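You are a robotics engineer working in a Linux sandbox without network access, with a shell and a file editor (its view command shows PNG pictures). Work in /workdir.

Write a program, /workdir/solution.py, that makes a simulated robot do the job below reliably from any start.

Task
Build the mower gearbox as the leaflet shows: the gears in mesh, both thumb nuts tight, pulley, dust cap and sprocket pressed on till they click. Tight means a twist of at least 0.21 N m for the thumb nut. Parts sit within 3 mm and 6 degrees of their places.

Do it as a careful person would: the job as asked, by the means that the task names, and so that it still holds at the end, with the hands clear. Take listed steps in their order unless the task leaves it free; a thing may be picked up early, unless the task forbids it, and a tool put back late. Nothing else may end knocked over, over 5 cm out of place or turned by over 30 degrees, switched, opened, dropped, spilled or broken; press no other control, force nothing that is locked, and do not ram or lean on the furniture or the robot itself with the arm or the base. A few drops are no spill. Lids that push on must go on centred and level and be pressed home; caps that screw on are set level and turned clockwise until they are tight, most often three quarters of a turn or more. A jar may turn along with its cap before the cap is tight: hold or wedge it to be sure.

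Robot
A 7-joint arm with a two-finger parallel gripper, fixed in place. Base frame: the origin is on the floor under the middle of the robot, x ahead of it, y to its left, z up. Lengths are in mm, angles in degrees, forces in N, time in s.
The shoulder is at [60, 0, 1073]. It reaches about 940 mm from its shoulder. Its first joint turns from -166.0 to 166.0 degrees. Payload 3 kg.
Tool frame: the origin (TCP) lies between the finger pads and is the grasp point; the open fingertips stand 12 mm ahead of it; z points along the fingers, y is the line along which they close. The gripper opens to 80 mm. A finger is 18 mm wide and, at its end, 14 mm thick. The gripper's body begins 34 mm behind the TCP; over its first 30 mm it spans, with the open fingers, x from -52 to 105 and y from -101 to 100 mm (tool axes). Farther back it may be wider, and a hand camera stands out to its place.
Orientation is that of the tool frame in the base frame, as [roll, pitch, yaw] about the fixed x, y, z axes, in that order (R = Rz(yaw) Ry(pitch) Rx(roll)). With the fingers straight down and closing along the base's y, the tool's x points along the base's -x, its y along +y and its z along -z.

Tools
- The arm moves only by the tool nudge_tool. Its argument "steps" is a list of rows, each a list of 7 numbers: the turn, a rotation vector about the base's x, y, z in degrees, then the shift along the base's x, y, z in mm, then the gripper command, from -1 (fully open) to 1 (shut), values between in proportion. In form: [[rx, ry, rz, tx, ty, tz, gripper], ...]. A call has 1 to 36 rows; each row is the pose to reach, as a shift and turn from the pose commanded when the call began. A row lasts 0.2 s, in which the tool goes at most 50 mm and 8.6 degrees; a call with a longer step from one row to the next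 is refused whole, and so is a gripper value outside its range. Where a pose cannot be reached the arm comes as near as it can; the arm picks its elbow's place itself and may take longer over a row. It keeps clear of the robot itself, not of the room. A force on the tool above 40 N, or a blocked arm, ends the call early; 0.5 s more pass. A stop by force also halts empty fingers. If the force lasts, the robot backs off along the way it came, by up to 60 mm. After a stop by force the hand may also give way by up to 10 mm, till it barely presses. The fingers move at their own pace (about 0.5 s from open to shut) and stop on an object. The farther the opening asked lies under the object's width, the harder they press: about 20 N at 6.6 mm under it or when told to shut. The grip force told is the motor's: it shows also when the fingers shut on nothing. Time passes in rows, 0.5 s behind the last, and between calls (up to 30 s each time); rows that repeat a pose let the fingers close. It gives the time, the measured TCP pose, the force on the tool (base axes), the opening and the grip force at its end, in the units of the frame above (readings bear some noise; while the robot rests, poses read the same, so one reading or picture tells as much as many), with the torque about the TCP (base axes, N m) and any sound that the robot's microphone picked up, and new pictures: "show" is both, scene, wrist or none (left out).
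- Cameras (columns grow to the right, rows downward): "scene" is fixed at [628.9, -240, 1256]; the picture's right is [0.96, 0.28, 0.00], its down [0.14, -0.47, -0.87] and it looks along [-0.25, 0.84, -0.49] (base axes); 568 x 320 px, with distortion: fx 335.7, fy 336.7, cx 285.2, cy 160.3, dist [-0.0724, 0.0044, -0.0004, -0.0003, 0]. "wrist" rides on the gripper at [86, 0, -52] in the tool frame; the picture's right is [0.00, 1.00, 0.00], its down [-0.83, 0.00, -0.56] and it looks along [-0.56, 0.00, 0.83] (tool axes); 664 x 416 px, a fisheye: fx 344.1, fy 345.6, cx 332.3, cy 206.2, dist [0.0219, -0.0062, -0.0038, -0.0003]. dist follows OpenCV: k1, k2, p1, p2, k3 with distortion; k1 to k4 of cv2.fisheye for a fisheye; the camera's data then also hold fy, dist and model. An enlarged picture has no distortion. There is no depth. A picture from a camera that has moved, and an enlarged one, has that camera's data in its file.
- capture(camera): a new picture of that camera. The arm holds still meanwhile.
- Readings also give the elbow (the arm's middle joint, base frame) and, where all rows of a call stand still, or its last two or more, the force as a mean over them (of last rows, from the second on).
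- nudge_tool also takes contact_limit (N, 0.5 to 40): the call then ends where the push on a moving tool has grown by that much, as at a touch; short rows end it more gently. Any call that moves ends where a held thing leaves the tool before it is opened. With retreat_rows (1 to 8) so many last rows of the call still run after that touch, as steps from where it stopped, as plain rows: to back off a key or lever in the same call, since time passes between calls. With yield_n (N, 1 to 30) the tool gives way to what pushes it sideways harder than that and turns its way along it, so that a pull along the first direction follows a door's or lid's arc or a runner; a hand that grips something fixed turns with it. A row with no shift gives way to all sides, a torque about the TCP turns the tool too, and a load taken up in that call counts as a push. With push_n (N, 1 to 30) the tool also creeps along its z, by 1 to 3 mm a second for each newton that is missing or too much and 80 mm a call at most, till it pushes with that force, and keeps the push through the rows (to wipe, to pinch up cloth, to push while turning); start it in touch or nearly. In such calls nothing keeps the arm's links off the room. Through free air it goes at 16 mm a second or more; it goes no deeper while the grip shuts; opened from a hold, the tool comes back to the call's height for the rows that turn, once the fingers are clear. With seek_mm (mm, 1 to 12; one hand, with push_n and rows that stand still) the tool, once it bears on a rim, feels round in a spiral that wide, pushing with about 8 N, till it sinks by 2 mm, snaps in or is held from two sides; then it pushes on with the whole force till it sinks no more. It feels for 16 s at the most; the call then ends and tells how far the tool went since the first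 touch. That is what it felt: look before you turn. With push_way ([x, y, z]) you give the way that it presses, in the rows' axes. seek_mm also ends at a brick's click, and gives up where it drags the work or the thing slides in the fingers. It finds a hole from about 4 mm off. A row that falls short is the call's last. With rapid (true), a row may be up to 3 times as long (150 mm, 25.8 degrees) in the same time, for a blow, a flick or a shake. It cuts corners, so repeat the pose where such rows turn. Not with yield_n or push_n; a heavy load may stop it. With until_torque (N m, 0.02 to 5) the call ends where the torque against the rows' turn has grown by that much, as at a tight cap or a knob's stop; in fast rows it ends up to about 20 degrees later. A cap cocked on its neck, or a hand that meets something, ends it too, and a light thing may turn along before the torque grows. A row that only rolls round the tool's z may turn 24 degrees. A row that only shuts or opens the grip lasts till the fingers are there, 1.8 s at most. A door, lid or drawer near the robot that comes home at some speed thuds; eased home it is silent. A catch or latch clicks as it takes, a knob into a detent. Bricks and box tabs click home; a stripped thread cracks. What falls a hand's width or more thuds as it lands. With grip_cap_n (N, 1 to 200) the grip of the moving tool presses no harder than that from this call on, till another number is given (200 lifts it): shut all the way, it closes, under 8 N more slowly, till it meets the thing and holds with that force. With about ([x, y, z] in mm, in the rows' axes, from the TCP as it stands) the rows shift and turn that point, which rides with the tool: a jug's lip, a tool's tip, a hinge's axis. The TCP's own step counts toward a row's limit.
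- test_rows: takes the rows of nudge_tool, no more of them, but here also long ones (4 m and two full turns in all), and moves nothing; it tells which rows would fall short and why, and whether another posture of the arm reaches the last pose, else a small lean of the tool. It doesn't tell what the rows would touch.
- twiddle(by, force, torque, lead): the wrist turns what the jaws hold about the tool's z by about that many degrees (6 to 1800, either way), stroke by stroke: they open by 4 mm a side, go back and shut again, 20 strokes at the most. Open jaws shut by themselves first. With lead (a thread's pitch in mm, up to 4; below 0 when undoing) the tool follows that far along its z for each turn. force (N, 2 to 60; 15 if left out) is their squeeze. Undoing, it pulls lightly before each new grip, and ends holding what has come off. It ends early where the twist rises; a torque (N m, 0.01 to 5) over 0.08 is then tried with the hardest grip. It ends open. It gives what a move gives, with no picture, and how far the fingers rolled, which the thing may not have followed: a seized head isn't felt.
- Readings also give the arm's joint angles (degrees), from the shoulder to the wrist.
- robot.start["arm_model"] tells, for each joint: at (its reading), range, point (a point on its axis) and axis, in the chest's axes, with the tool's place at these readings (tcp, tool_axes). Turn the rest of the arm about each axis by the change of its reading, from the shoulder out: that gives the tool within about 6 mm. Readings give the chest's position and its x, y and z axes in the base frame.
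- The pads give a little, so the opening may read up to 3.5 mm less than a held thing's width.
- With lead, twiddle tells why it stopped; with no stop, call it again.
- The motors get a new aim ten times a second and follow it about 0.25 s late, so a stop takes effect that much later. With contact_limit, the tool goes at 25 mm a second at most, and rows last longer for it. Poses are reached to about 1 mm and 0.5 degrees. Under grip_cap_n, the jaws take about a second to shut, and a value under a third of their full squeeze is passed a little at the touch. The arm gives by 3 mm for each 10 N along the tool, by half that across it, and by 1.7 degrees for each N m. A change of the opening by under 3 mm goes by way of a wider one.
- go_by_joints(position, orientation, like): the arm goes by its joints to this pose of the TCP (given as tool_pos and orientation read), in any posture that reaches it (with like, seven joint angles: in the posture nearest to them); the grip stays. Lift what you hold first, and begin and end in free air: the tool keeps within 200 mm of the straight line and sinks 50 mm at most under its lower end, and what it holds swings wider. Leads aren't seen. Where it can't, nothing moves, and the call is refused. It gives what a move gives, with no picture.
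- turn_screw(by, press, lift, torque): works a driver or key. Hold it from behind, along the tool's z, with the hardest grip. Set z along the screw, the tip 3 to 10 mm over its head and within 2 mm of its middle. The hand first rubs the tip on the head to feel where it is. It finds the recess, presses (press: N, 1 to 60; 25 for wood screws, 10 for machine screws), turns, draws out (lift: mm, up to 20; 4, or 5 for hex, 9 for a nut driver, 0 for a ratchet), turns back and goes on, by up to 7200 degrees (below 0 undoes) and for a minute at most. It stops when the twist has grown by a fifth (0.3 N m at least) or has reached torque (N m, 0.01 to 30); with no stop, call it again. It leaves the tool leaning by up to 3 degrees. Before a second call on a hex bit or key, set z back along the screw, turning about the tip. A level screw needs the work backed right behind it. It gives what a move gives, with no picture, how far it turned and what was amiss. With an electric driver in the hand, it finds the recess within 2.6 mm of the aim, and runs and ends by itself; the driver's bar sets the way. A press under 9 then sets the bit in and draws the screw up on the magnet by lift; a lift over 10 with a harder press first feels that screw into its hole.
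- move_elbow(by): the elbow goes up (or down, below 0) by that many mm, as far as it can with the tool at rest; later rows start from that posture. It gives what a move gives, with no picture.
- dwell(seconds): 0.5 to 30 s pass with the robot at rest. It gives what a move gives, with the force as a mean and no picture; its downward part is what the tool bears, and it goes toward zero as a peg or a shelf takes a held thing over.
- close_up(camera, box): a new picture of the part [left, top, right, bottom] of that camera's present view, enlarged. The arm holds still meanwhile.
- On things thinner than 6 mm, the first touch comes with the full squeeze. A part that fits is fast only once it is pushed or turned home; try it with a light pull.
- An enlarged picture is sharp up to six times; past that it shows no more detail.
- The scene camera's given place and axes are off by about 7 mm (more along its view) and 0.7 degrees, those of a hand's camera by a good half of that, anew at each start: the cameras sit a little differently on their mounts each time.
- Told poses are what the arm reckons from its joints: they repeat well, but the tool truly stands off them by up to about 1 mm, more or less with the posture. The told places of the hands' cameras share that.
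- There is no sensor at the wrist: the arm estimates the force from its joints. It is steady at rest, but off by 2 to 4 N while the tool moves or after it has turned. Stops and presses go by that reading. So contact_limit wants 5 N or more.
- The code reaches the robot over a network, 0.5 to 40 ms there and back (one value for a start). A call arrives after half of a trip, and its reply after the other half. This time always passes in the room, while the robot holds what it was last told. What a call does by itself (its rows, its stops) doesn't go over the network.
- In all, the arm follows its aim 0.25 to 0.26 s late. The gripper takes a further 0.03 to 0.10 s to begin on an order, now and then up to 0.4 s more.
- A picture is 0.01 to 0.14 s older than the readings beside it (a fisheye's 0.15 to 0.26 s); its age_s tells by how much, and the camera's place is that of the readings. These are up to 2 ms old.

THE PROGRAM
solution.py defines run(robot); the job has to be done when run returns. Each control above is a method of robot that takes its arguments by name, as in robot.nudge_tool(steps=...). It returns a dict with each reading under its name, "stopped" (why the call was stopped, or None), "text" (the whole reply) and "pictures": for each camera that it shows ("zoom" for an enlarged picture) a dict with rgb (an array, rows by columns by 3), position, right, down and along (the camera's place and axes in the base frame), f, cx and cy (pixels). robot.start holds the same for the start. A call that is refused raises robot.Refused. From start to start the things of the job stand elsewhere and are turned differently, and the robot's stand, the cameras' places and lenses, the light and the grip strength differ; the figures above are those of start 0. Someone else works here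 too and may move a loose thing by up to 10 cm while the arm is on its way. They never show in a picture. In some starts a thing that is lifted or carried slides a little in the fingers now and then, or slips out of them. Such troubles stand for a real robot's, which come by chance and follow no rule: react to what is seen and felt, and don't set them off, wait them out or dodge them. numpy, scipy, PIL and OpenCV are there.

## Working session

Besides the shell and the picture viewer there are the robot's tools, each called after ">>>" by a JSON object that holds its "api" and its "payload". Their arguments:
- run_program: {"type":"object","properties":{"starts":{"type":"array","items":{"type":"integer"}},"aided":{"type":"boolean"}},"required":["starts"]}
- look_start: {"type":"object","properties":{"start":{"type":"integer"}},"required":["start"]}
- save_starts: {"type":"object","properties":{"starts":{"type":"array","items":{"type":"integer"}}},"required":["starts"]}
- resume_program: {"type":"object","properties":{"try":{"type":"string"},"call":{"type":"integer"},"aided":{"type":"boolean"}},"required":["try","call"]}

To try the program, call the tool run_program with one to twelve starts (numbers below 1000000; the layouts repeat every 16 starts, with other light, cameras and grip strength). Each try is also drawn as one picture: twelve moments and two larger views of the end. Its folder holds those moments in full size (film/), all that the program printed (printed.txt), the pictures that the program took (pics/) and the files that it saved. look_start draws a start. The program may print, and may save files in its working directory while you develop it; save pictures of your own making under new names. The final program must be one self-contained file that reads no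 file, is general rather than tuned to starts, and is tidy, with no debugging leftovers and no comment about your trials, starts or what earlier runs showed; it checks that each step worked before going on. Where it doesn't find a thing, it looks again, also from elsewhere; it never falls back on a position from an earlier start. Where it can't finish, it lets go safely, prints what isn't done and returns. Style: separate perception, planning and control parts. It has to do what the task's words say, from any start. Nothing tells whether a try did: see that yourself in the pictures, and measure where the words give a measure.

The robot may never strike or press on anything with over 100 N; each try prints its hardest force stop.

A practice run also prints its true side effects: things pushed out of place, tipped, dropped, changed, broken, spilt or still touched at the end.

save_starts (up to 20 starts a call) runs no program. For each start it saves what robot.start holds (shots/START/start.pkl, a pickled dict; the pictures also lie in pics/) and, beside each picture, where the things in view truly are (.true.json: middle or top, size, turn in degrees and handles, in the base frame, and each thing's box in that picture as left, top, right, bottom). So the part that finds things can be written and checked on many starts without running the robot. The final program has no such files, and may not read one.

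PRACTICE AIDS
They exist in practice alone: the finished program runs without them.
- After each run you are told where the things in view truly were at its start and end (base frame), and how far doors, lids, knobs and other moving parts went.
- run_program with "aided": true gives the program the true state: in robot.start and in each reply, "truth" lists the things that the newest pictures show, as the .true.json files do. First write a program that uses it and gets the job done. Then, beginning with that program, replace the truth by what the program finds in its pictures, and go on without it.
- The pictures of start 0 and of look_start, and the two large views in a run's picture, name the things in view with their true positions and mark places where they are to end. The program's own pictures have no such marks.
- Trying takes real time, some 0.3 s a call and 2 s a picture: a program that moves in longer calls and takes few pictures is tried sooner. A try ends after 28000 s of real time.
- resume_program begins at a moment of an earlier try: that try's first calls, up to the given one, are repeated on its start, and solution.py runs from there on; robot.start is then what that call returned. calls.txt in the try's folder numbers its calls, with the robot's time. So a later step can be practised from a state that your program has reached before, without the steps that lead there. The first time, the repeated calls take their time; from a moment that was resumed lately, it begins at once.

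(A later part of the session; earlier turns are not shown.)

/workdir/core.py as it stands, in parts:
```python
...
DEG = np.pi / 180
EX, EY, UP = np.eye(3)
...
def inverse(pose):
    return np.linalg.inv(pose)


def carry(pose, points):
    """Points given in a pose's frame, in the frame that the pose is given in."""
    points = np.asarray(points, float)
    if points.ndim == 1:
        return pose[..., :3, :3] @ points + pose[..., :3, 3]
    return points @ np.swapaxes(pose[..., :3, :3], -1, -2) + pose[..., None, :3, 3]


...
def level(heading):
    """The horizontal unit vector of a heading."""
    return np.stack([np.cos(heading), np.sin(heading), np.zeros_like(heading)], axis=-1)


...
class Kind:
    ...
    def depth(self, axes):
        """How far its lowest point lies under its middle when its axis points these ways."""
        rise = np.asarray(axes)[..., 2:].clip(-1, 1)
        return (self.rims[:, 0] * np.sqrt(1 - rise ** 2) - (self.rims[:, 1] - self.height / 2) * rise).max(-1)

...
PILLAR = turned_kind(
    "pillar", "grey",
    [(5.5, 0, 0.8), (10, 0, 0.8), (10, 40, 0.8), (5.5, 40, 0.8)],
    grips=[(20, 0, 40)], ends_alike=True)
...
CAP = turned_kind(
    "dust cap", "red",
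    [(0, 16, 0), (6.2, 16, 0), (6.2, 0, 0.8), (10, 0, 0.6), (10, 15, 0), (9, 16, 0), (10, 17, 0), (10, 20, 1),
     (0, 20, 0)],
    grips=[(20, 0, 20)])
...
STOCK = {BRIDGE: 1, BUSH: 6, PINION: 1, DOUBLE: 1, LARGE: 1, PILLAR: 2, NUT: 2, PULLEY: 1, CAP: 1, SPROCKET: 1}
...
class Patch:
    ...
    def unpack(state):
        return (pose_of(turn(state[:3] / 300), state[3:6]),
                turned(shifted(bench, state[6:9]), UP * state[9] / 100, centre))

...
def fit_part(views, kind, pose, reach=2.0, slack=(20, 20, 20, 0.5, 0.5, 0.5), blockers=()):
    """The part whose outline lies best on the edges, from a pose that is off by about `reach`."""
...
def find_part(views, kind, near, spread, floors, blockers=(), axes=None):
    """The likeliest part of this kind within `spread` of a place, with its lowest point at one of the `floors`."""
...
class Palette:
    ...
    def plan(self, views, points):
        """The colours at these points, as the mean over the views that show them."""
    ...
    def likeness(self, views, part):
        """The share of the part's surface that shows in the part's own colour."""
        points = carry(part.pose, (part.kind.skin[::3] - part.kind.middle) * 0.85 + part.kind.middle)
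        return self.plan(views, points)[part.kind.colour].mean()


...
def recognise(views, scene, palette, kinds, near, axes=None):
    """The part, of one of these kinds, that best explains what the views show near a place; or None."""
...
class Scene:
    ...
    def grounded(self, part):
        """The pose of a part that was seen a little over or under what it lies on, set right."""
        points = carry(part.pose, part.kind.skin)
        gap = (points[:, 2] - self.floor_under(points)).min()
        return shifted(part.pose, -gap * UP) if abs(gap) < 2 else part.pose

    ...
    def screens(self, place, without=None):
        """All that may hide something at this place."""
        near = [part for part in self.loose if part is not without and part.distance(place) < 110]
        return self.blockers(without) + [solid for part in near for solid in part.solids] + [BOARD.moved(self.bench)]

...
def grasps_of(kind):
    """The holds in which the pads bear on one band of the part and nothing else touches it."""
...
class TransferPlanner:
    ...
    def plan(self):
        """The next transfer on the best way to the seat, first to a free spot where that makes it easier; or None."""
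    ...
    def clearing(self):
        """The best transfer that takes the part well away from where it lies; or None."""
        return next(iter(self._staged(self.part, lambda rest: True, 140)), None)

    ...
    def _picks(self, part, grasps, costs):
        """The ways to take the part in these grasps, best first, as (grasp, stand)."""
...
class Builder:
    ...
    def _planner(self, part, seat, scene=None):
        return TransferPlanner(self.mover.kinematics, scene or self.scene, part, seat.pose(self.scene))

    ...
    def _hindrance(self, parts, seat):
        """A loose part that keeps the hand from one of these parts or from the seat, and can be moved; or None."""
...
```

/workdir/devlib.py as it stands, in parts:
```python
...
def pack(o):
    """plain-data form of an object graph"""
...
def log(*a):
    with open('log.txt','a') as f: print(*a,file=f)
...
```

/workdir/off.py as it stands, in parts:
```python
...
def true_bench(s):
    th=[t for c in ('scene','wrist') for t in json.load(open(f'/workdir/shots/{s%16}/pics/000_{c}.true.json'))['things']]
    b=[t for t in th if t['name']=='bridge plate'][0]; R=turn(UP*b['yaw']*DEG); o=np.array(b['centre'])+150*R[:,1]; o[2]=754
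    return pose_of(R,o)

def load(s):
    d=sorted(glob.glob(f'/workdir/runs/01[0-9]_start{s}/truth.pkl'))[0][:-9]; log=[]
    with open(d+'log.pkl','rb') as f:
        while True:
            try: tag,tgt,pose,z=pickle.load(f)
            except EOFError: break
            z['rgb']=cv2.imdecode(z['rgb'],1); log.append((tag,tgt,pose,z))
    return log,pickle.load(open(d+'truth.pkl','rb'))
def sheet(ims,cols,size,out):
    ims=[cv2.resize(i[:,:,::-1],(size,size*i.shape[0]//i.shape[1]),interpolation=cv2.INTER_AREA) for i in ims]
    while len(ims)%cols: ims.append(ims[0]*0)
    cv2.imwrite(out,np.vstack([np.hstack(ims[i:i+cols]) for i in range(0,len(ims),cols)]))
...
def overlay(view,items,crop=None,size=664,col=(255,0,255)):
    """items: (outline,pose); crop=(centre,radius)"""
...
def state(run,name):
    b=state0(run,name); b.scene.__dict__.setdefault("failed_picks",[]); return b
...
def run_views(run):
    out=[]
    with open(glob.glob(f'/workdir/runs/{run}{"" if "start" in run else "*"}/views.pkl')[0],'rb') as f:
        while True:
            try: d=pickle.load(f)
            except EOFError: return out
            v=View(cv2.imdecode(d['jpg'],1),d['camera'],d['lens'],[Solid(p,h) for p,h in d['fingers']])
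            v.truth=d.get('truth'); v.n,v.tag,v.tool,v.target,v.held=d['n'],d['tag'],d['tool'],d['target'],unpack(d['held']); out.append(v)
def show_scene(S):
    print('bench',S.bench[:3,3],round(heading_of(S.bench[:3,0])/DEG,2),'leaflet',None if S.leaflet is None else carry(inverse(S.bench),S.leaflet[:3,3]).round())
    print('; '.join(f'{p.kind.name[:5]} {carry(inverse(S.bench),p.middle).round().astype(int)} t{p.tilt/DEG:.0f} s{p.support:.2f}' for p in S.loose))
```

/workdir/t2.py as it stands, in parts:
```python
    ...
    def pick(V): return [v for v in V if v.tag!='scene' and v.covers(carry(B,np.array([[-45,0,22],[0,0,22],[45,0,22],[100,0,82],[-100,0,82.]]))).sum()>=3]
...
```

```bash
cd /workdir; export OMP_NUM_THREADS=1 OPENBLAS_NUM_THREADS=1; grep -A42 "===== bush at -0 mm along the base, 12" runs/025_start306/log.txt | cut -c1-170 | sed -n 1,44p | grep -v go_by; cat > t46.py <<'E'
from off import *
run='025_start306'; V=run_views(run); b=state(run,'done1'); S=b.scene; B=inverse(S.bench)
n0=pickle.load(open(f'runs/{run}/state_done1.pkl','rb'))[0]; n1=pickle.load(open(f'runs/{run}/state_done2.pkl','rb'))[0]
W=[v for v in V if n0<v.n<=n1]
for i,v in enumerate(W):
    t=[t for t in v.truth if t['name']=='flanged bush' and np.linalg.norm(carry(B,t['centre'])[:2])<25]
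    print(i,v.n,v.tag[:40],[(carry(B,x['centre']).round(1).tolist(),x['tilt']) for x in t])
sel=[W[i] for i in (3,4,5,7,9,10)]
sheet([overlay(v,[],(carry(S.bench,(0,0,30)),45)) for v in sel],3,440,'v/a.png')
E
timeout 300 python3 t46.py
```

```text
===== bush at -0 mm along the base, 12 mm over the board
#94 150s nudge_2  p=[-47.   -0.3 119.8] F=[-0.9 -0.6  0.3] w=34.4 
#96 153s nudge_1  p=[ 350.8 -148.8  118.7] F=[-1.2 -0.2  0. ] w=34.4 
#99 155s nudge_1  p=[ 350.9 -148.7  119.8] F=[-0.3 -1.   0.9] w=34.4 
#101 159s nudge_1  p=[ 342.3 -148.2  118.7] F=[ 4.2 -0.3 -1. ] w=34.4 
locate bush [ 346. -153.    9.] 0.81 0 2
transfer 0 26 [ 0.   0.  24.5] 2.8 0.3 None
#104 161s nudge_1  p=[ 342.1 -148.4  119.7] F=[ 3.3 -0.1 -1.6] w=34.4 
#106 166s nudge_3  p=[ 346.1 -152.7   59.4] F=[-1.1 -1.7  1.5] w=34.4 
#107 167s nudge_2  p=[ 346.  -152.7   59.3] F=[-1.3 -1.6  1.5] w=40.6 
#110 170s nudge_4 {'contact_limit': 9.0} p=[ 346.2 -152.7   25.1] F=[ 0.1  0.9 -0.5] w=40.6 
#111 171s nudge_1  p=[ 346.2 -152.8   25. ] F=[-0.3  0.4 -0.2] w=24.9 
#112 172s nudge_2  p=[ 346.1 -153.2   51.9] F=[ 0.8 -0.4 -1.2] w=24.9 
#113 180s nudge_36  p=[ 42.9 -19.2  94.2] F=[ 6.   1.5 -2. ] w=24.9 
#114 182s nudge_6  p=[ 0.3 -0.1 68.5] F=[ 4.8  0.1 -2.3] w=24.9 
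held [-0.   -0.74  0.89] [ 0.01 -0.    0.  ] 0.79 277
mate [ 0.4  -0.11  0.  ]
#117 185s nudge_5 {'contact_limit': 9.0} p=[-0.5  0.3 50.5] F=[1.5 1.2 0.3] w=24.9 
#118 188s nudge_12 {'push_n': 8} p=[-2.4  1.3 45.1] F=[-0.7  3.   7.3] w=24.9 mean force: [0.88, 1.32, 5.94]
#119 203s nudge_15 {'push_n': 10, 'seek_mm': 3} p=[-5.3  1.3 39.4] F=[-0.5  2.8  0.1] w=24.6 mean force: [1.16, 2.5, 8.08] | the tool went since the first touch: [-2.1, 2
gap 1.7 True
#120 204s nudge_1  p=[-4.8  1.1 39.1] F=[ 0.1  0.7 -0.4] w=33.6 
#121 205s nudge_3  p=[-5.4  0.6 84.2] F=[ 1.  -0.1 -0.4] w=33.6 
seated [-1.15 -0.19  5.15] 0.5 0.4 288
#124 207s nudge_2  p=[ -5.5   0.2 119.5] F=[ 1.5  0.5 -0.9] w=33.6 
seated [-1.39 -0.03  5.43] 1.4 0.41 288
TROUBLE the part is not home
locate bush [-3.  1. 23.] 0.47 7 2
transfer 0 26 [ 0.   0.  24.5] 3.0 0.3 None
#138 227s nudge_2  p=[-4.5  1.1 73.9] F=[ 1.3  1.1 -0.1] w=33.6 
#139 228s nudge_2  p=[-4.3  0.8 73.3] F=[ 1.7  1.7 -0.1] w=39.5 
#142 231s nudge_4 {'contact_limit': 9.0} p=[-4.4  1.1 38. ] F=[-0.3 -1.1  0.9] w=39.5 
#143 232s nudge_1  p=[-4.5  1.2 38.2] F=[-0.6 -0.6  0.9] w=24.9 
#144 233s nudge_2  p=[-5.2  1.1 66.5] F=[ 0.4 -1.5 -0.8] w=24.9 
#145 236s nudge_8  p=[ 0.4  0.4 68.7] F=[ 0.2 -0.8  0.2] w=24.9 
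0 98 look/look/near_views/locate []
1 103 look/look/near_views/locate []
2 109 _last_look/take/take2/_advance []
3 116 _line_up/place/_advance/fill_next_seat [([1.1, -1.4, 51.9], 0)]
4 123 _inspect/secure/_advance/fill_next_seat [([-3.1, -0.0, 24.9], 23)]
5 127 look/look/near_views/_inspect [([-3.1, -0.0, 24.9], 23)]
6 130 look/look/near_views/_inspect [([-3.1, -0.0, 24.9], 23)]
7 133 look/look/near_views/locate [([-3.1, -0.0, 24.9], 23)]
8 136 look/look/near_views/locate [([-3.1, -0.0, 24.9], 23)]
9 141 _last_look/take/take2/_advance [([-3.1, -0.0, 24.9], 23)]
10 147 _line_up/place/_advance/fill_next_seat [([-0.3, -0.0, 54.9], 19)]
11 158 look/look/near_views/locate [([-3.1, -0.0, 24.9], 23)]
12 161 look/look/near_views/locate [([-3.1, -0.0, 24.9], 23)]
13 164 look/look/near_views/locate [([-3.1, -0.0, 24.9], 23)]
14 167 look/look/near_views/locate [([-3.1, -0.0, 24.9], 23)]
15 172 _last_look/take/take2/_advance [([-3.1, -0.0, 24.9], 23)]
16 178 _line_up/place/_advance/fill_next_seat [([-1.7, -0.0, 54.9], 19)]
17 185 _inspect/secure/_advance/fill_next_seat [([-1.0, 0.7, 24.9], 25)]
18 189 look/look/near_views/_inspect [([-1.0, 0.7, 24.9], 25)]
19 192 look/look/near_views/_inspect [([-1.0, 0.7, 24.9], 25)]
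20 195 look/look/near_views/locate [([-1.0, 0.7, 24.9], 25)]
21 198 look/look/near_views/locate [([-1.0, 0.7, 24.9], 25)]
22 201 look/look/near_views/locate [([-1.0, 0.7, 24.9], 25)]
23 204 look/look/near_views/locate [([-1.0, 0.7, 24.9], 25)]
24 206 _inspect/secure/_advance/fill_next_seat [([-1.0, 0.7, 24.9], 25)]
25 209 look/look/near_views/_inspect [([-1.0, 0.7, 24.9], 25)]
26 212 look/look/near_views/_inspect [([-1.0, 0.7, 24.9], 25)]
27 215 look/look/near_views/locate [([-1.0, 0.7, 24.9], 25)]
28 218 look/look/near_views/locate [([-1.0, 0.7, 24.9], 25)]
29 221 look/look/near_views/locate [([-1.0, 0.7, 24.9], 25)]
30 224 look/look/near_views/locate [([-1.0, 0.7, 24.9], 25)]
31 229 _last_look/take/take2/_advance [([-1.0, 0.7, 24.9], 25)]
32 235 _line_up/place/_advance/fill_next_seat [([2.5, -0.0, 54.9], 18)]
33 242 _inspect/secure/_advance/fill_next_seat [([-2.4, -0.7, 19.9], 0)]
```

View /workdir/v/a.png

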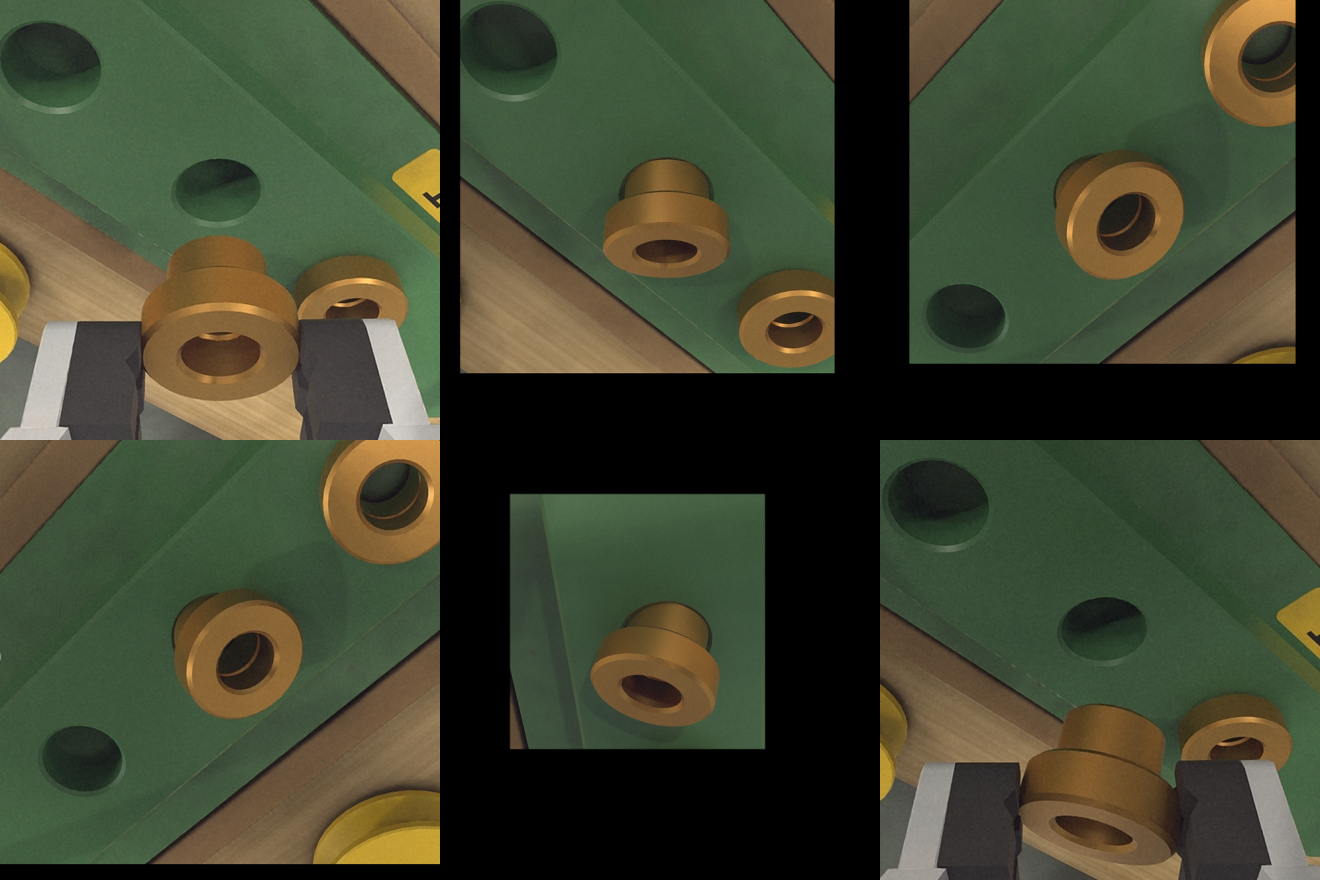

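```bash
cd /workdir; export OMP_NUM_THREADS=1 OPENBLAS_NUM_THREADS=1; cat > t47.py <<'E'
from off import *
import sys,re
def nums(l): return [float(x) for x in re.findall(r'-?\d+\.?\d*(?:e-?\d+)?',l)]
for d in sorted(sum([glob.glob(f'/workdir/runs/{a}*') for a in sys.argv[1:]],[])):
    run=d.split('/')[-1]; V=[v for v in run_views(run) if v.tag.startswith('_line_up')]; b=state(run,'explored'); B=inverse(b.scene.bench)
    e=inverse(true_bench(int(run.split('start')[1])))@b.scene.bench
    L=open(d+'/log.txt').read().split('\n'); out=[]; k=-1; D=[];sk=0
    for i,l in enumerate(L):
        if l.startswith('====='): kind=l.split()[1][:3]
        if l.startswith('held'): k+=1
        if l.startswith('mate'):
            P=[];seek=0
            for m in L[i+1:]:
                if not m.startswith('#'): break
                P.append(nums(m.split('p=')[1])[:3]); seek|='seek' in m
            if len(P)>1:
                n=int(re.match(r'#(\d+)',L[i+1]).group(1)); v=[v for v in V if v.n<n][-1]
                dd=(B@v.tool)[:3,:3].T@((np.array(P[-1])-P[0])*(1,1,0)); D.append(dd[:2])
                out.append(f'{kind}{dd[0]:+.1f}{dd[1]:+.1f}'+('S' if seek and kind!='thu' else ''))
    print(run[-3:],'bench',e[:3,3].round(1),'med',np.median(D,0).round(1),' '.join(out))
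E
timeout 500 python3 t47.py 025
```

```text
305 bench [1.2 0.4 0.1] med [-0.6 -0. ] bus-0.4-0.4 bus-0.7-0.1 bus-1.4+0.1 pin+0.1+0.0 dou-0.1-0.1 lar-0.1-0.2 pil-1.1+0.1 pil-0.4-0.0 bus-0.4-0.1 bus-0.8-0.2 bus-0.9+0.4 thu-0.1+0.3 thu-1.3+0.2 pul-0.7-0.2 dus-1.3-0.1 spr-0.6+0.8
306 bench [1.  0.6 1.1] med [-0.9  0.2] bus+1.7+0.4S bus-4.1+2.7S bus-3.1-1.0 bus-4.2+2.5S bus-1.1+0.2 pin-0.9-0.1 dou-0.3+0.6 lar-0.2+0.3 pil-0.9-0.1 pil-2.3+0.6 bus-0.8+0.1 bus-1.0-0.1 bus-0.3+0.1 thu-2.4+0.5 thu+0.8+0.3 pul-0.8+0.1 dus-1.6+0.1 spr-0.1+0.8
307 bench [-1.1  0.4  0.4] med [-0.7 -0.2] bus-0.7+0.5 bus-1.6-0.6 bus-0.7-0.4 pin-0.8+0.0 dou-0.0-0.2 lar-0.7+0.6 pil-1.6-0.3 pil-0.7-0.2 bus-0.4-0.5 bus+0.1-0.6 bus-1.1-0.1 thu+1.0+0.0 thu+0.5-0.0 pul+0.1-0.1 dus-0.1-0.0 spr-0.9-1.2
308 bench [ 0.7 -0.1  0.9] med [-0.4 -0.1] bus+0.0+1.0 bus-0.5-0.5 bus-1.2-0.2 pin-0.0-0.3 dou-0.2-0.1 lar+0.1-0.1 pil-1.7-0.3 pil-1.6-0.3 bus-0.1-0.1 bus-0.8-0.5 bus-0.5-0.1 thu+0.5+0.9 thu-0.6+0.4 pul-0.4+0.3 dus-1.7-0.7 spr-0.3-0.5
309 bench [ 0.2 -1.   0.5] med [-0.2 -0.1] bus-0.1+0.5 bus-1.0-0.7 bus-0.2-0.6 pin-0.2+0.5 dou+0.1+0.2 lar-0.3-0.5 pil-1.0-0.3 pil+0.1-0.1 bus+0.0+0.0 bus+0.1-0.1 bus-0.2-0.1 thu+0.2+0.5 thu+0.7+0.2 pul-0.1+0.3 dus-0.4-0.2 spr-0.5-0.4
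310 bench [ 1.1 -0.7 -0.1] med [-0.3  0.1] bus-0.2+0.3 bus-0.4-0.1 bus-0.1-0.7 pin-0.1-0.0 dou-0.5-0.4 lar+0.1-0.2 pil-2.1+0.2 pil+0.4+0.6 bus-0.6-0.3 bus-0.8+0.2 bus+0.1+0.4 thu+1.1+0.3 thu+0.9+0.6 pul-0.3-0.5 dus-1.9-1.0 spr-0.3+0.8
312 bench [-1.6  1.   0.9] med [-0.5 -0.2] bus-1.1-0.2 bus-0.3+0.0 bus-0.8+0.3 pin-1.0-0.2 dou+0.2-0.4 lar-0.7-0.4 pil-1.0+0.1 pil-1.6-0.0 bus-0.4-0.9 bus-0.2-0.2 bus-0.4-0.1 thu-0.2+0.3 thu+0.2-0.5 pul-0.3+0.5 dus-0.5+0.2 spr-0.5-0.5
313 bench [-0.9 -0.6  0.6] med [-0.3 -0.3] bus-0.3+0.6 bus-0.9-0.2 bus-0.3-0.8 pin-0.5-0.2 dou-0.6-0.4 lar-0.1-0.3 pil-2.3-0.1 pil+0.1-0.6 bus-0.4-0.1 bus+0.6-0.7 bus+0.1-0.9 thu-0.9+0.7 thu-2.9-0.2 pul-0.3-0.1 dus+0.6-0.5 spr+0.0-0.9
314 bench [-0.4 -1.   0.4] med [-0.  -0.3] bus-0.8+0.1 bus-0.6-0.4 bus+0.3-0.1 pin-0.4+0.0 dou-0.3-0.2 lar+0.8-0.3 pil+0.3-0.3 pil-1.2+0.3 bus+0.1-0.4 bus-0.1-0.6 bus+0.6-0.7 thu+0.5+0.3 thu+0.6-0.8 pul+0.1-0.1 dus-0.1-0.8 spr-0.3-0.9
316 bench [2.1 0.1 0.4] med [-0.9 -0. ] bus-0.0+0.2 bus-1.3-0.5 bus-1.5-0.3 pin-0.1-0.2 dou+0.0+0.0 lar+0.2-0.1 pil-1.1+0.0 pil-1.5+0.0 bus-0.7+0.1 bus-1.3-0.3 bus-1.0+0.0 thu-0.9+0.3 thu+0.3+0.4 pul-0.5-0.3 dus-1.3-0.6 spr-0.9-0.1
317 bench [-0.8  1.1  0.7] med [-0.3 -0.5] bus-0.4-0.1 bus-0.4-0.6 bus+0.2-0.5 pin-0.5-0.3 dou-0.1-0.0 lar-2.7-0.6S pil+0.6-0.5 pil-2.0-1.1 bus-0.2-0.1 bus-0.3-1.0 bus-0.4-0.6 thu+0.6+0.6 thu+0.4-0.4 pul-0.2+0.2 dus-0.2-0.6 spr-0.9-0.6
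319 bench [ 1.3 -1.   1.1] med [-0.4 -0.1] bus+0.4+0.4 bus-0.4+0.0 bus+0.0-0.8 pin-0.4+0.1 dou-0.2-0.1 lar-0.4-0.2 pil-0.4+0.1 pil-0.6-0.1 bus-0.9-0.0 bus-0.4-0.3 bus-0.6-0.6 thu-0.1-0.2 thu-0.4-0.2 pul+0.1+0.0 dus-1.1+0.3 spr-0.3+0.2
```

```bash
cd /workdir; for s in 309 312; do grep -v -E "^#|== state" runs/025_start$s/log.txt | awk '/=====/{n++} {a[NR]=$0; b[NR]=n} /TROUBLE/{t[n]=1} END{for(i=1;i<=NR;i++) if(t[b[i]]) print a[i]}' | cut -c1-120; echo; done; grep -B6 -A4 -i "force" runs/025_start312/log.txt | grep -v "mean force" | grep -B6 -A4 -m1 -i "stopped" | cut -c1-260
```

```text
===== bush at +45 mm along the base, 62 mm over the board
locate bush [ 97. 160.  -5.] 0.8 180 2
transfer 165 18 [ 2.5  0.  -5.5] 19.5 2.6 180
locate bush [210. -80.   9.] 0.78 180 2
transfer -125 18 [ 3.75  0.   -6.75] 18.1 2.5 90
locate bush [211. -81.  13.] 0.69 89 2
transfer 60 26 [-5.   0.  19.5] 6.3 1.3 0
TROUBLE the part is no longer where it was
locate bush [211. -81.  13.] 0.69 90 2
transfer 60 26 [-5.   0.  19.5] 9.3 1.3 0
TROUBLE the part is no longer where it was
locate bush [211. -81.  13.] 0.72 90 2
transfer 60 26 [-5.   0.  19.5] 12.3 1.3 0
TROUBLE the part is no longer where it was
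locate bush [211. -81.  13.] 0.72 90 2
transfer -70 26 [ 5.   0.  14.5] 13.4 0.3 68
locate bush [211. -81.  12.] 0.82 71 2
transfer 60 26 [-5.   0.  19.5] 5.2 1.3 0
locate bush [ 239. -111.    9.] 0.84 0 2
transfer 0 26 [ 0.   0.  24.5] 2.7 0.3 None
held [-0.02  1.   -0.49] [-0.01  0.01  0.  ] 0.76 267
mate [-1.01  0.61  0.  ]
gap 0.1 True
seated [-0.01  0.36  0.96] 0.8 0.83 229

===== bush at -45 mm along the base, 12 mm over the board
locate bush [274.  51.   9.] 0.76 0 2
transfer 0 26 [ 0.   0.  24.5] 2.7 0.1 None
TROUBLE the part is no longer where it was
locate bush [274.  51.   9.] 0.76 0 0
searched bush missing []
locate bush [240. -32.   9.] 0.78 0 2
transfer 0 26 [ 0.   0.  24.5] 2.7 0.1 None
held [-0.01  0.97  3.57] [0.01 0.01 0.  ] 0.79 264
mate [-0.92 -0.56  0.  ]
gap -1.2 True
seated [-0.07 -0.09 -0.57] 0.6 0.81 292
===== bush at +45 mm along the base, 62 mm over the board
locate bush [239.  40.   9.] 0.72 180 2
transfer -125 18 [ 3.75  0.   -6.75] 18.4 3.0 90
locate bush [238.  30.  12.] 0.77 69 2
transfer 45 26 [-2.5  0.  22. ] 3.2 1.7 0
TROUBLE the part slipped out of the fingers
seated [0.   0.12 1.26] 0.4 0.24 231
searched bush missing []
locate bush [ 238. -109.    9.] 0.77 0 2
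transfer 0 26 [ 0.   0.  24.5] 2.7 0.3 None
held [-0.02  0.36 -0.47] [-0.01 -0.    0.  ] 0.78 253
mate [0.88 0.11 0.  ]
gap 0.0 True
seated [ 0.54  0.64 -0.15] 0.8 0.83 228
===== thumb nut at +100 mm along the base, 72 mm over the board
locate thumb nut [170. -82.  10.] 0.82 0 2
transfer 0 28 [ 0.  0. 19.] 1.0 0.2 None
TROUBLE the part slipped out of the fingers
seated [ 0.11 -0.02  0.39] 0.2 0.13 303
locate thumb nut [171. -84.  10.] 0.83 0 2
searched thumb nut missing []
locate thumb nut [171. -84.  10.] 0.82 0 2
transfer 0 28 [ 0.  0. 19.] 1.1 0.2 None
held [-0.    0.76  0.43] [0.   0.02 0.  ] 0.77 211
mate [-0.35 -0.68  0.  ]
gap 8.1 True
seated [-0.13 -0.83  6.77] 0.2 0.86 303
seated [-0.26  0.39 -0.29] 0.1 0.88 302
seated [-0.32  0.54 -0.27] 0.1 0.9 303

#280 483s nudge_2  p=[-417.6  -56.9   82.8] F=[ 0.3 -0.4  0.9] w=25.8 
#283 487s nudge_6 {'contact_limit': 9.0} p=[-416.   -46.3   30.5] F=[-1.1  1.4 -0.8] w=25.8 
#284 488s nudge_1  p=[-416.2  -46.4   30.8] F=[-2.   1.  -0.8] w=11.5 
#285 489s nudge_2  p=[-416.8  -52.1   57.7] F=[-1.4  0.4 -5.3] w=11.5 
#286 493s nudge_14  p=[-477.7 -140.1   79.6] F=[ 3.2  0.5 -3.2] w=11.5 
#287 494s nudge_5 {'contact_limit': 9.0} p=[-477.2 -139.8   57.8] F=[-0.3 -0.7 -4.6] w=11.5 
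#288 496s nudge_9 {'contact_limit': 6} p=[-477.1 -140.9   51.1] F=[-0.6  0.8 -3.2] w=11.5 stopped in row 6: the force on the tool changed by as much as was asked; the commanded pose now lies on the row's line, as far along as the tool got
#289 497s nudge_1  p=[-477.2 -140.9   51.1] F=[-0.9  0.6 -4. ] w=11.5 
#290 498s nudge_1  p=[-477.6 -140.5   51.9] F=[-1.1  0.6 -0.6] w=25.5 
#291 500s nudge_8  p=[-477.2 -140.1  161.1] F=[-0.7  1.4  0.1] w=25.5 
#292 509s nudge_2  p=[-476.9 -140.4  210. ] F=[-0.8  0.9  0.4] w=25.5 
```

```bash
cd /workdir; export OMP_NUM_THREADS=1 OPENBLAS_NUM_THREADS=1; grep -n "stops so far" runs/025_start312/log.txt | head -2 | cut -c1-330; n=$(grep -n "stops so far" runs/025_start312/log.txt | head -1 | cut -d: -f1); sed -n "$((n-14)),$((n+8))p" runs/025_start312/log.txt | cut -c1-130; cat > t48.py <<'E'
from off import *
run='025_start309'; V=run_views(run); b=state(run,'explored'); S=b.scene; B=inverse(S.bench)
W=[v for v in V if v.tag.startswith('_last_look') and np.linalg.norm(carry(B,v.target)[:2]-(211,-81))<5]
ims=[v.rgb for v in W[:3]]
run='025_start319'; V=run_views(run); b=state(run,'done7'); S=b.scene; B=inverse(S.bench)
W=[v for v in V if np.linalg.norm(carry(B,v.target)[:2]-(86,69))<8]
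ims+=[W[0].rgb,W[1].rgb,W[-1].rgb]
sheet(ims,3,440,'v/a.png')
E
timeout 300 python3 t48.py
```

```text
705:#873 2003s nudge_1  p=[ 152.5 -215.6   12.7] F=[ 0.8 -2.1  7.3] w=18.5 mean force: [0.37, -1.18, 2.59] | stops so far: 1, the hardest at 40 N | stopped in row 1: the force on the tool passed its limit at 40 N (the readings are from after the stop); the commanded pose is now the measured one
711:#879 2017s nudge_16 {'push_n': 8} p=[  0.9   0.8 110.1] F=[-1.1 -0.3  7.2] w=18.5 mean force: [-0.24, -0.34, 3.24] | stops so far: 1, the hardest at 40 N
===== dust cap at -0 mm along the base, 82 mm over the board
#856 1981s nudge_1  p=[-44.5  -1.  163.6] F=[ 1.1 -0.6  0.7] w=58.5 
#857 1984s go_by_  p=[ 157.3 -209.9  164.9] F=[-1.6 -0.1 -1.1] w=58.5 
#858 1985s nudge_3  p=[ 157.  -209.5  104.1] F=[-1.2 -0.5  0.1] w=58.5 
#861 1987s nudge_1  p=[ 156.9 -210.1  120.2] F=[-0.1 -0.9 -1. ] w=58.5 
#862 1989s go_by_  p=[ 147.3 -210.   119.9] F=[ 0.8 -1.1 -0.6] w=58.5 
#863 1990s nudge_1  p=[ 146.9 -209.9  104.2] F=[ 1.2  0.2 -0.3] w=58.5 
locate dust cap [ 152. -215.   -4.] 0.74 1 2
transfer 0 20 [ 0.  0. 27.] 4.6 0.6 None
#866 1994s nudge_1  p=[ 147.  -209.8  120.4] F=[ 1.6  0.1 -0.8] w=58.5 
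#867 1997s go_by_  p=[ 152.9 -215.4  120.3] F=[-0.3 -0.1 -1.6] w=58.5 
#868 1998s nudge_3  p=[ 152.7 -215.8   47.5] F=[-0.6  0.1 -0.5] w=58.5 
#869 1999s nudge_2  p=[ 152.7 -215.8   47.5] F=[-0.5  0.1 -0.7] w=34.5 
#872 2003s nudge_4 {'contact_limit': 9.0} p=[ 152.5 -215.4   12.4] F=[1.6 0.1 0.5] w=34.5 
#873 2003s nudge_1  p=[ 152.5 -215.6   12.7] F=[ 0.8 -2.1  7.3] w=18.5 mean force: [0.37, -1.18, 2.59] | stops so far: 1, the hard
#874 2004s nudge_2  p=[ 152.3 -216.7   40.9] F=[ 0.5 -0.1  0.1] w=18.5 
#875 2010s nudge_23  p=[ -0.2  -0.  145.1] F=[ 2.2 -0.1  0.6] w=18.5 
held [-1.21 -0.73  0.43] [0.02 0.03 0.  ] 0.76 199
mate [0.35 0.98 0.  ]
#878 2013s nudge_5 {'contact_limit': 9.0} p=[  1.1   0.7 128.2] F=[-0.1 -0.4  1.4] w=18.5 
#879 2017s nudge_16 {'push_n': 8} p=[  0.9   0.8 110.1] F=[-1.1 -0.3  7.2] w=18.5 mean force: [-0.24, -0.34, 3.24] | stops so far:
#880 2020s nudge_12 {'push_n': 14} p=[  0.6   0.8 109.1] F=[-0.1 -3.5 14.1] w=18.5 mean force: [-2.3, -2.29, 13.52] | heard: snap 
gap -0.3 True
```

View /workdir/v/a.png

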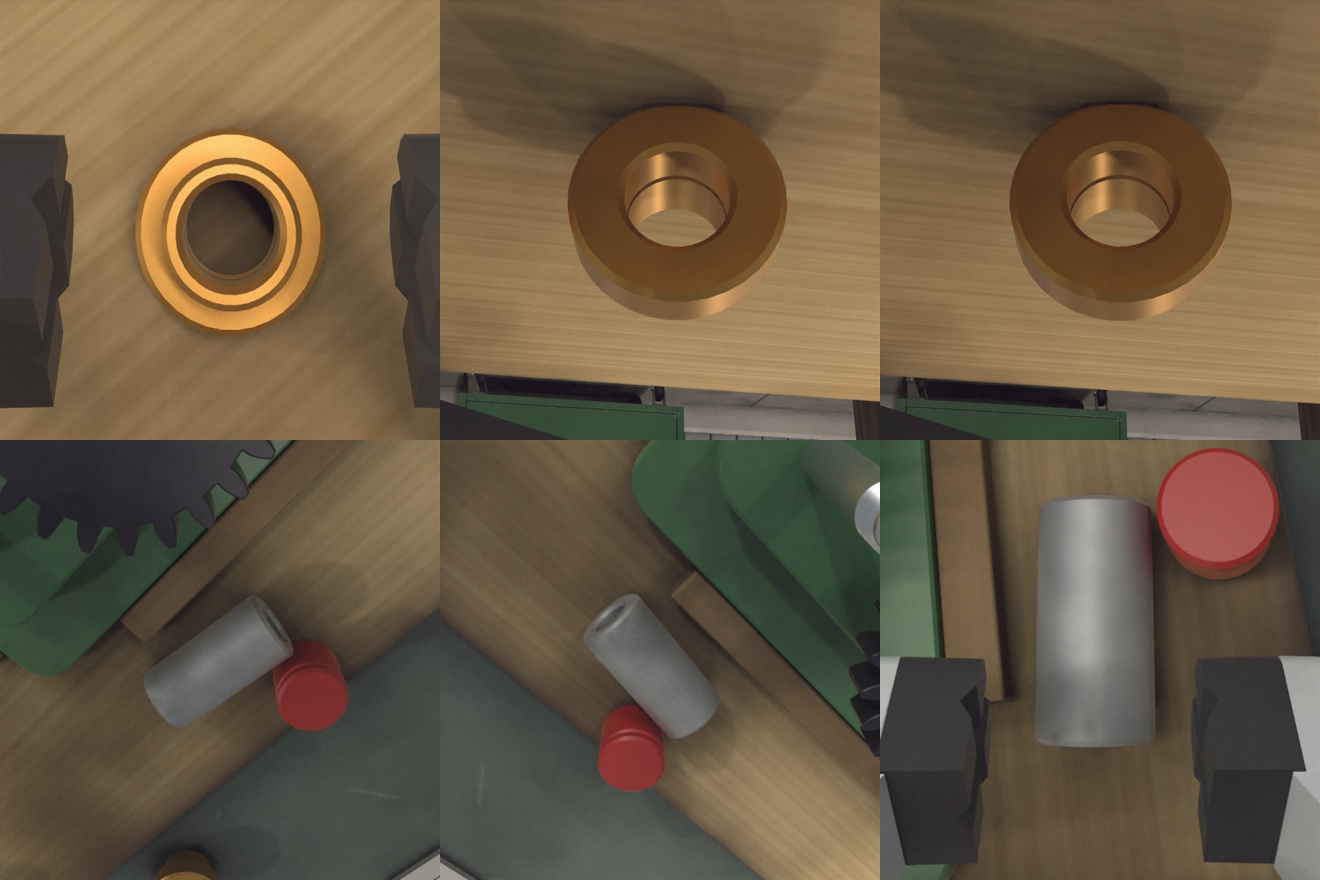

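```bash
cd /workdir; export OMP_NUM_THREADS=1 OPENBLAS_NUM_THREADS=1; cat > t49.py <<'E'
from off import *
run='025_start319'; V=run_views(run); b=state(run,'done7'); S=b.scene; B=inverse(S.bench); seat=b.to_do[0]
W=[v for v in V if np.linalg.norm(carry(B,v.target)[:2]-(86,69))<8]
S.loose=[p for p in S.loose if p.kind is not PILLAR]
p=recognise(W[:2],S,b.scout.palette,[PILLAR],W[0].target); p.pose=S.grounded(p); S.loose.append(p); show_scene(S)
pickle.dump(pack(b),open('v/s319.pkl','wb'))
cap=[q for q in S.loose if q.kind is CAP][0]
t=time.time(); pl=b._planner(p,seat); print('plan',pl.plan(),time.time()-t)
print('picks',len(pl._picks(p,grasps_of(PILLAR),[0]*len(grasps_of(PILLAR)))))
cl=replace(S,loose=[q for q in S.loose if q is not cap]); r=b._planner(p,seat,cl).plan(); print('without cap',r and (r.grasp.lean/DEG,r.pick.cost))
pc=b._planner(cap,seat); r=pc.clearing(); print('clearing cap',r and (r.grasp.lean/DEG,r.pick.cost))
print('cap picks',len(pc._picks(cap,grasps_of(CAP),[0]*len(grasps_of(CAP)))))
print(b._hindrance([p],seat))
E
timeout 500 python3 t49.py; grep -n "locate dust\|dust cap" runs/025_start319/log.txt | head
```

```text
bench [304.31 571.43 755.1 ] -44.98 leaflet [-96. 188. -14.]
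pulle [215 -90  10] t0 s0.76; bridg [   0 -150   17] t0 s0.83; dust  [71 87 11] t1 s0.77; bush [164 131  -5] t1 s0.71; bush [-214 -199   10] t4 s0.71; bush [228  76  10] t3 s0.70; thumb [ 108 -230   -4] t0 s0.82; thumb [296  73  10] t0 s0.78; sproc [ 344 -216    4] t40 s0.51; pilla [86 69 10] t90 s0.72
plan None 4.707566976547241
picks 0
without cap None
clearing cap (np.float64(14.999999999999998), np.float64(1.9598082291110248))
cap picks 52
None
615:===== dust cap at -0 mm along the base, 82 mm over the board
622:locate dust cap [72. 93. 10.] 0.73 0 2
```

```bash
cd /workdir; export OMP_NUM_THREADS=1 OPENBLAS_NUM_THREADS=1; cat > t50.py <<'E'
from off import *
import sys,re
res=[]
for run in sys.argv[2:]:
    V=run_views(run); L=open(f'runs/{run}/log.txt').read().split('\n'); states=sorted([(pickle.load(open(f,'rb'))[0],f) for f in glob.glob(f'runs/{run}/state_*.pkl')])
    locs=[]; last=None
    for i,l in enumerate(L):
        if l.startswith('locate'): last=l
        if l.startswith('transfer'):
            nxt=[m for m in L[i+1:] if not m.startswith('#')][0]
            if 'no way' not in nxt: locs.append((last,l,'no longer' in nxt))
    idx=[i for i,v in enumerate(V) if v.tag.startswith('_last_look')]
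    assert len(idx)==len(locs),(len(idx),len(locs))
    for i,(l,tr,alarm) in zip(idx,locs):
        v=V[i]; b=unpack(pickle.load(open([f for n,f in states if n<v.n][-1],'rb'))[1]); S=b.scene
        kind=[k for k in STOCK if l.startswith('locate '+k.name)][0]; tilt=float(l.split()[-2])*DEG
        if tilt<5*DEG and not alarm and i%4: continue
        S.loose=[p for p in S.loose if np.linalg.norm(p.middle-v.target)>15]
        axes=level(np.arange(24)*15*DEG)*np.sin(tilt)+UP*np.cos(tilt)
        low=v.target[2]-kind.depth(axes[0]); scr=S.screens(v.target)
        p=find_part(V[i-2:i],kind,v.target,2,np.array([low]),scr,axes)
        if p is None: continue
        seen=fit_part([v],kind,p.pose,1.5,(1,1,1,0.01,0.01,0.05),scr)
        print(run[-3:],kind.name[:6],round(tilt/DEG),'lean',tr.split()[1],'ALARM' if alarm else '',f'{p.support:.2f} {seen.support:.2f} ratio {seen.support/p.support:.2f} len {seen.length:.0f} d {np.linalg.norm(seen.middle-p.middle):.1f} like {b.scout.palette.likeness([v],seen):.2f}/{b.scout.palette.likeness(V[i-2:i],p):.2f}',flush=True)
E
(timeout 560 python3 t50.py 0 025_start309 025_start310 025_start312 025_start305 025_start307 025_start313 > v/l1.txt &  timeout 560 python3 t50.py 0 025_start319 025_start314 025_start308 025_start316 025_start317 > v/l2.txt; wait); cat v/l1.txt v/l2.txt | awk '{for(i=1;i<=NF;i++) if($i=="ratio") print $(i+1),$0}' | sort -n | head -24 | cut -d' ' -f2-; cat v/l?.txt | wc -l
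```

```text
309 bush 89 lean 60 ALARM 0.68 0.00 ratio 0.00 len 0 d 0.0 like 0.80/0.98
309 bush 90 lean 60 ALARM 0.69 0.00 ratio 0.00 len 0 d 0.0 like 0.80/0.98
309 bush 90 lean 60 ALARM 0.71 0.00 ratio 0.00 len 0 d 0.0 like 0.79/0.99
312 bush 0 lean 0 ALARM 0.75 0.07 ratio 0.09 len 306 d 0.1 like 0.00/0.76
319 thumb  0 lean 0 ALARM 0.78 0.10 ratio 0.13 len 302 d 0.1 like 0.00/0.93
310 bush 0 lean 0 ALARM 0.76 0.24 ratio 0.32 len 5 d 0.2 like 0.65/0.63
312 bush 69 lean 45  0.78 0.62 ratio 0.80 len 14 d 0.6 like 0.69/0.99
305 double 34 lean -35  0.64 0.55 ratio 0.86 len 697 d 1.5 like 1.00/1.00
313 sprock 8 lean 0  0.65 0.57 ratio 0.87 len 418 d 1.9 like 0.99/1.00
316 sprock 10 lean 0  0.65 0.59 ratio 0.91 len 412 d 1.5 like 0.97/0.99
307 bush 73 lean -75  0.85 0.78 ratio 0.92 len 289 d 0.1 like 0.65/0.80
305 large  0 lean 0  0.76 0.72 ratio 0.94 len 586 d 1.4 like 0.92/0.98
312 sprock 40 lean 25  0.63 0.60 ratio 0.94 len 400 d 1.1 like 0.98/0.97
314 pinion 0 lean 0  0.76 0.73 ratio 0.96 len 435 d 1.4 like 0.83/0.89
307 large  0 lean 0  0.77 0.75 ratio 0.98 len 588 d 1.4 like 0.91/0.98
314 large  60 lean -85  0.61 0.60 ratio 0.98 len 461 d 1.6 like 0.94/0.99
317 double 0 lean 0  0.76 0.75 ratio 0.99 len 751 d 1.4 like 0.98/0.99
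317 bush 0 lean 0  0.85 0.85 ratio 1.00 len 306 d 0.5 like 0.86/0.79
319 pinion 0 lean 0  0.71 0.71 ratio 1.00 len 440 d 1.4 like 0.75/0.78
313 bush 13 lean 0  0.86 0.87 ratio 1.01 len 288 d 0.4 like 0.68/0.70
316 bush 0 lean 0  0.82 0.82 ratio 1.01 len 305 d 0.7 like 0.87/0.81
317 bush 69 lean -85  0.82 0.82 ratio 1.01 len 349 d 0.3 like 0.62/0.77
307 bush 0 lean 0  0.82 0.84 ratio 1.02 len 309 d 0.2 like 0.84/0.77
310 pinion 0 lean 0  0.72 0.74 ratio 1.02 len 440 d 1.3 like 0.84/0.82
101
```

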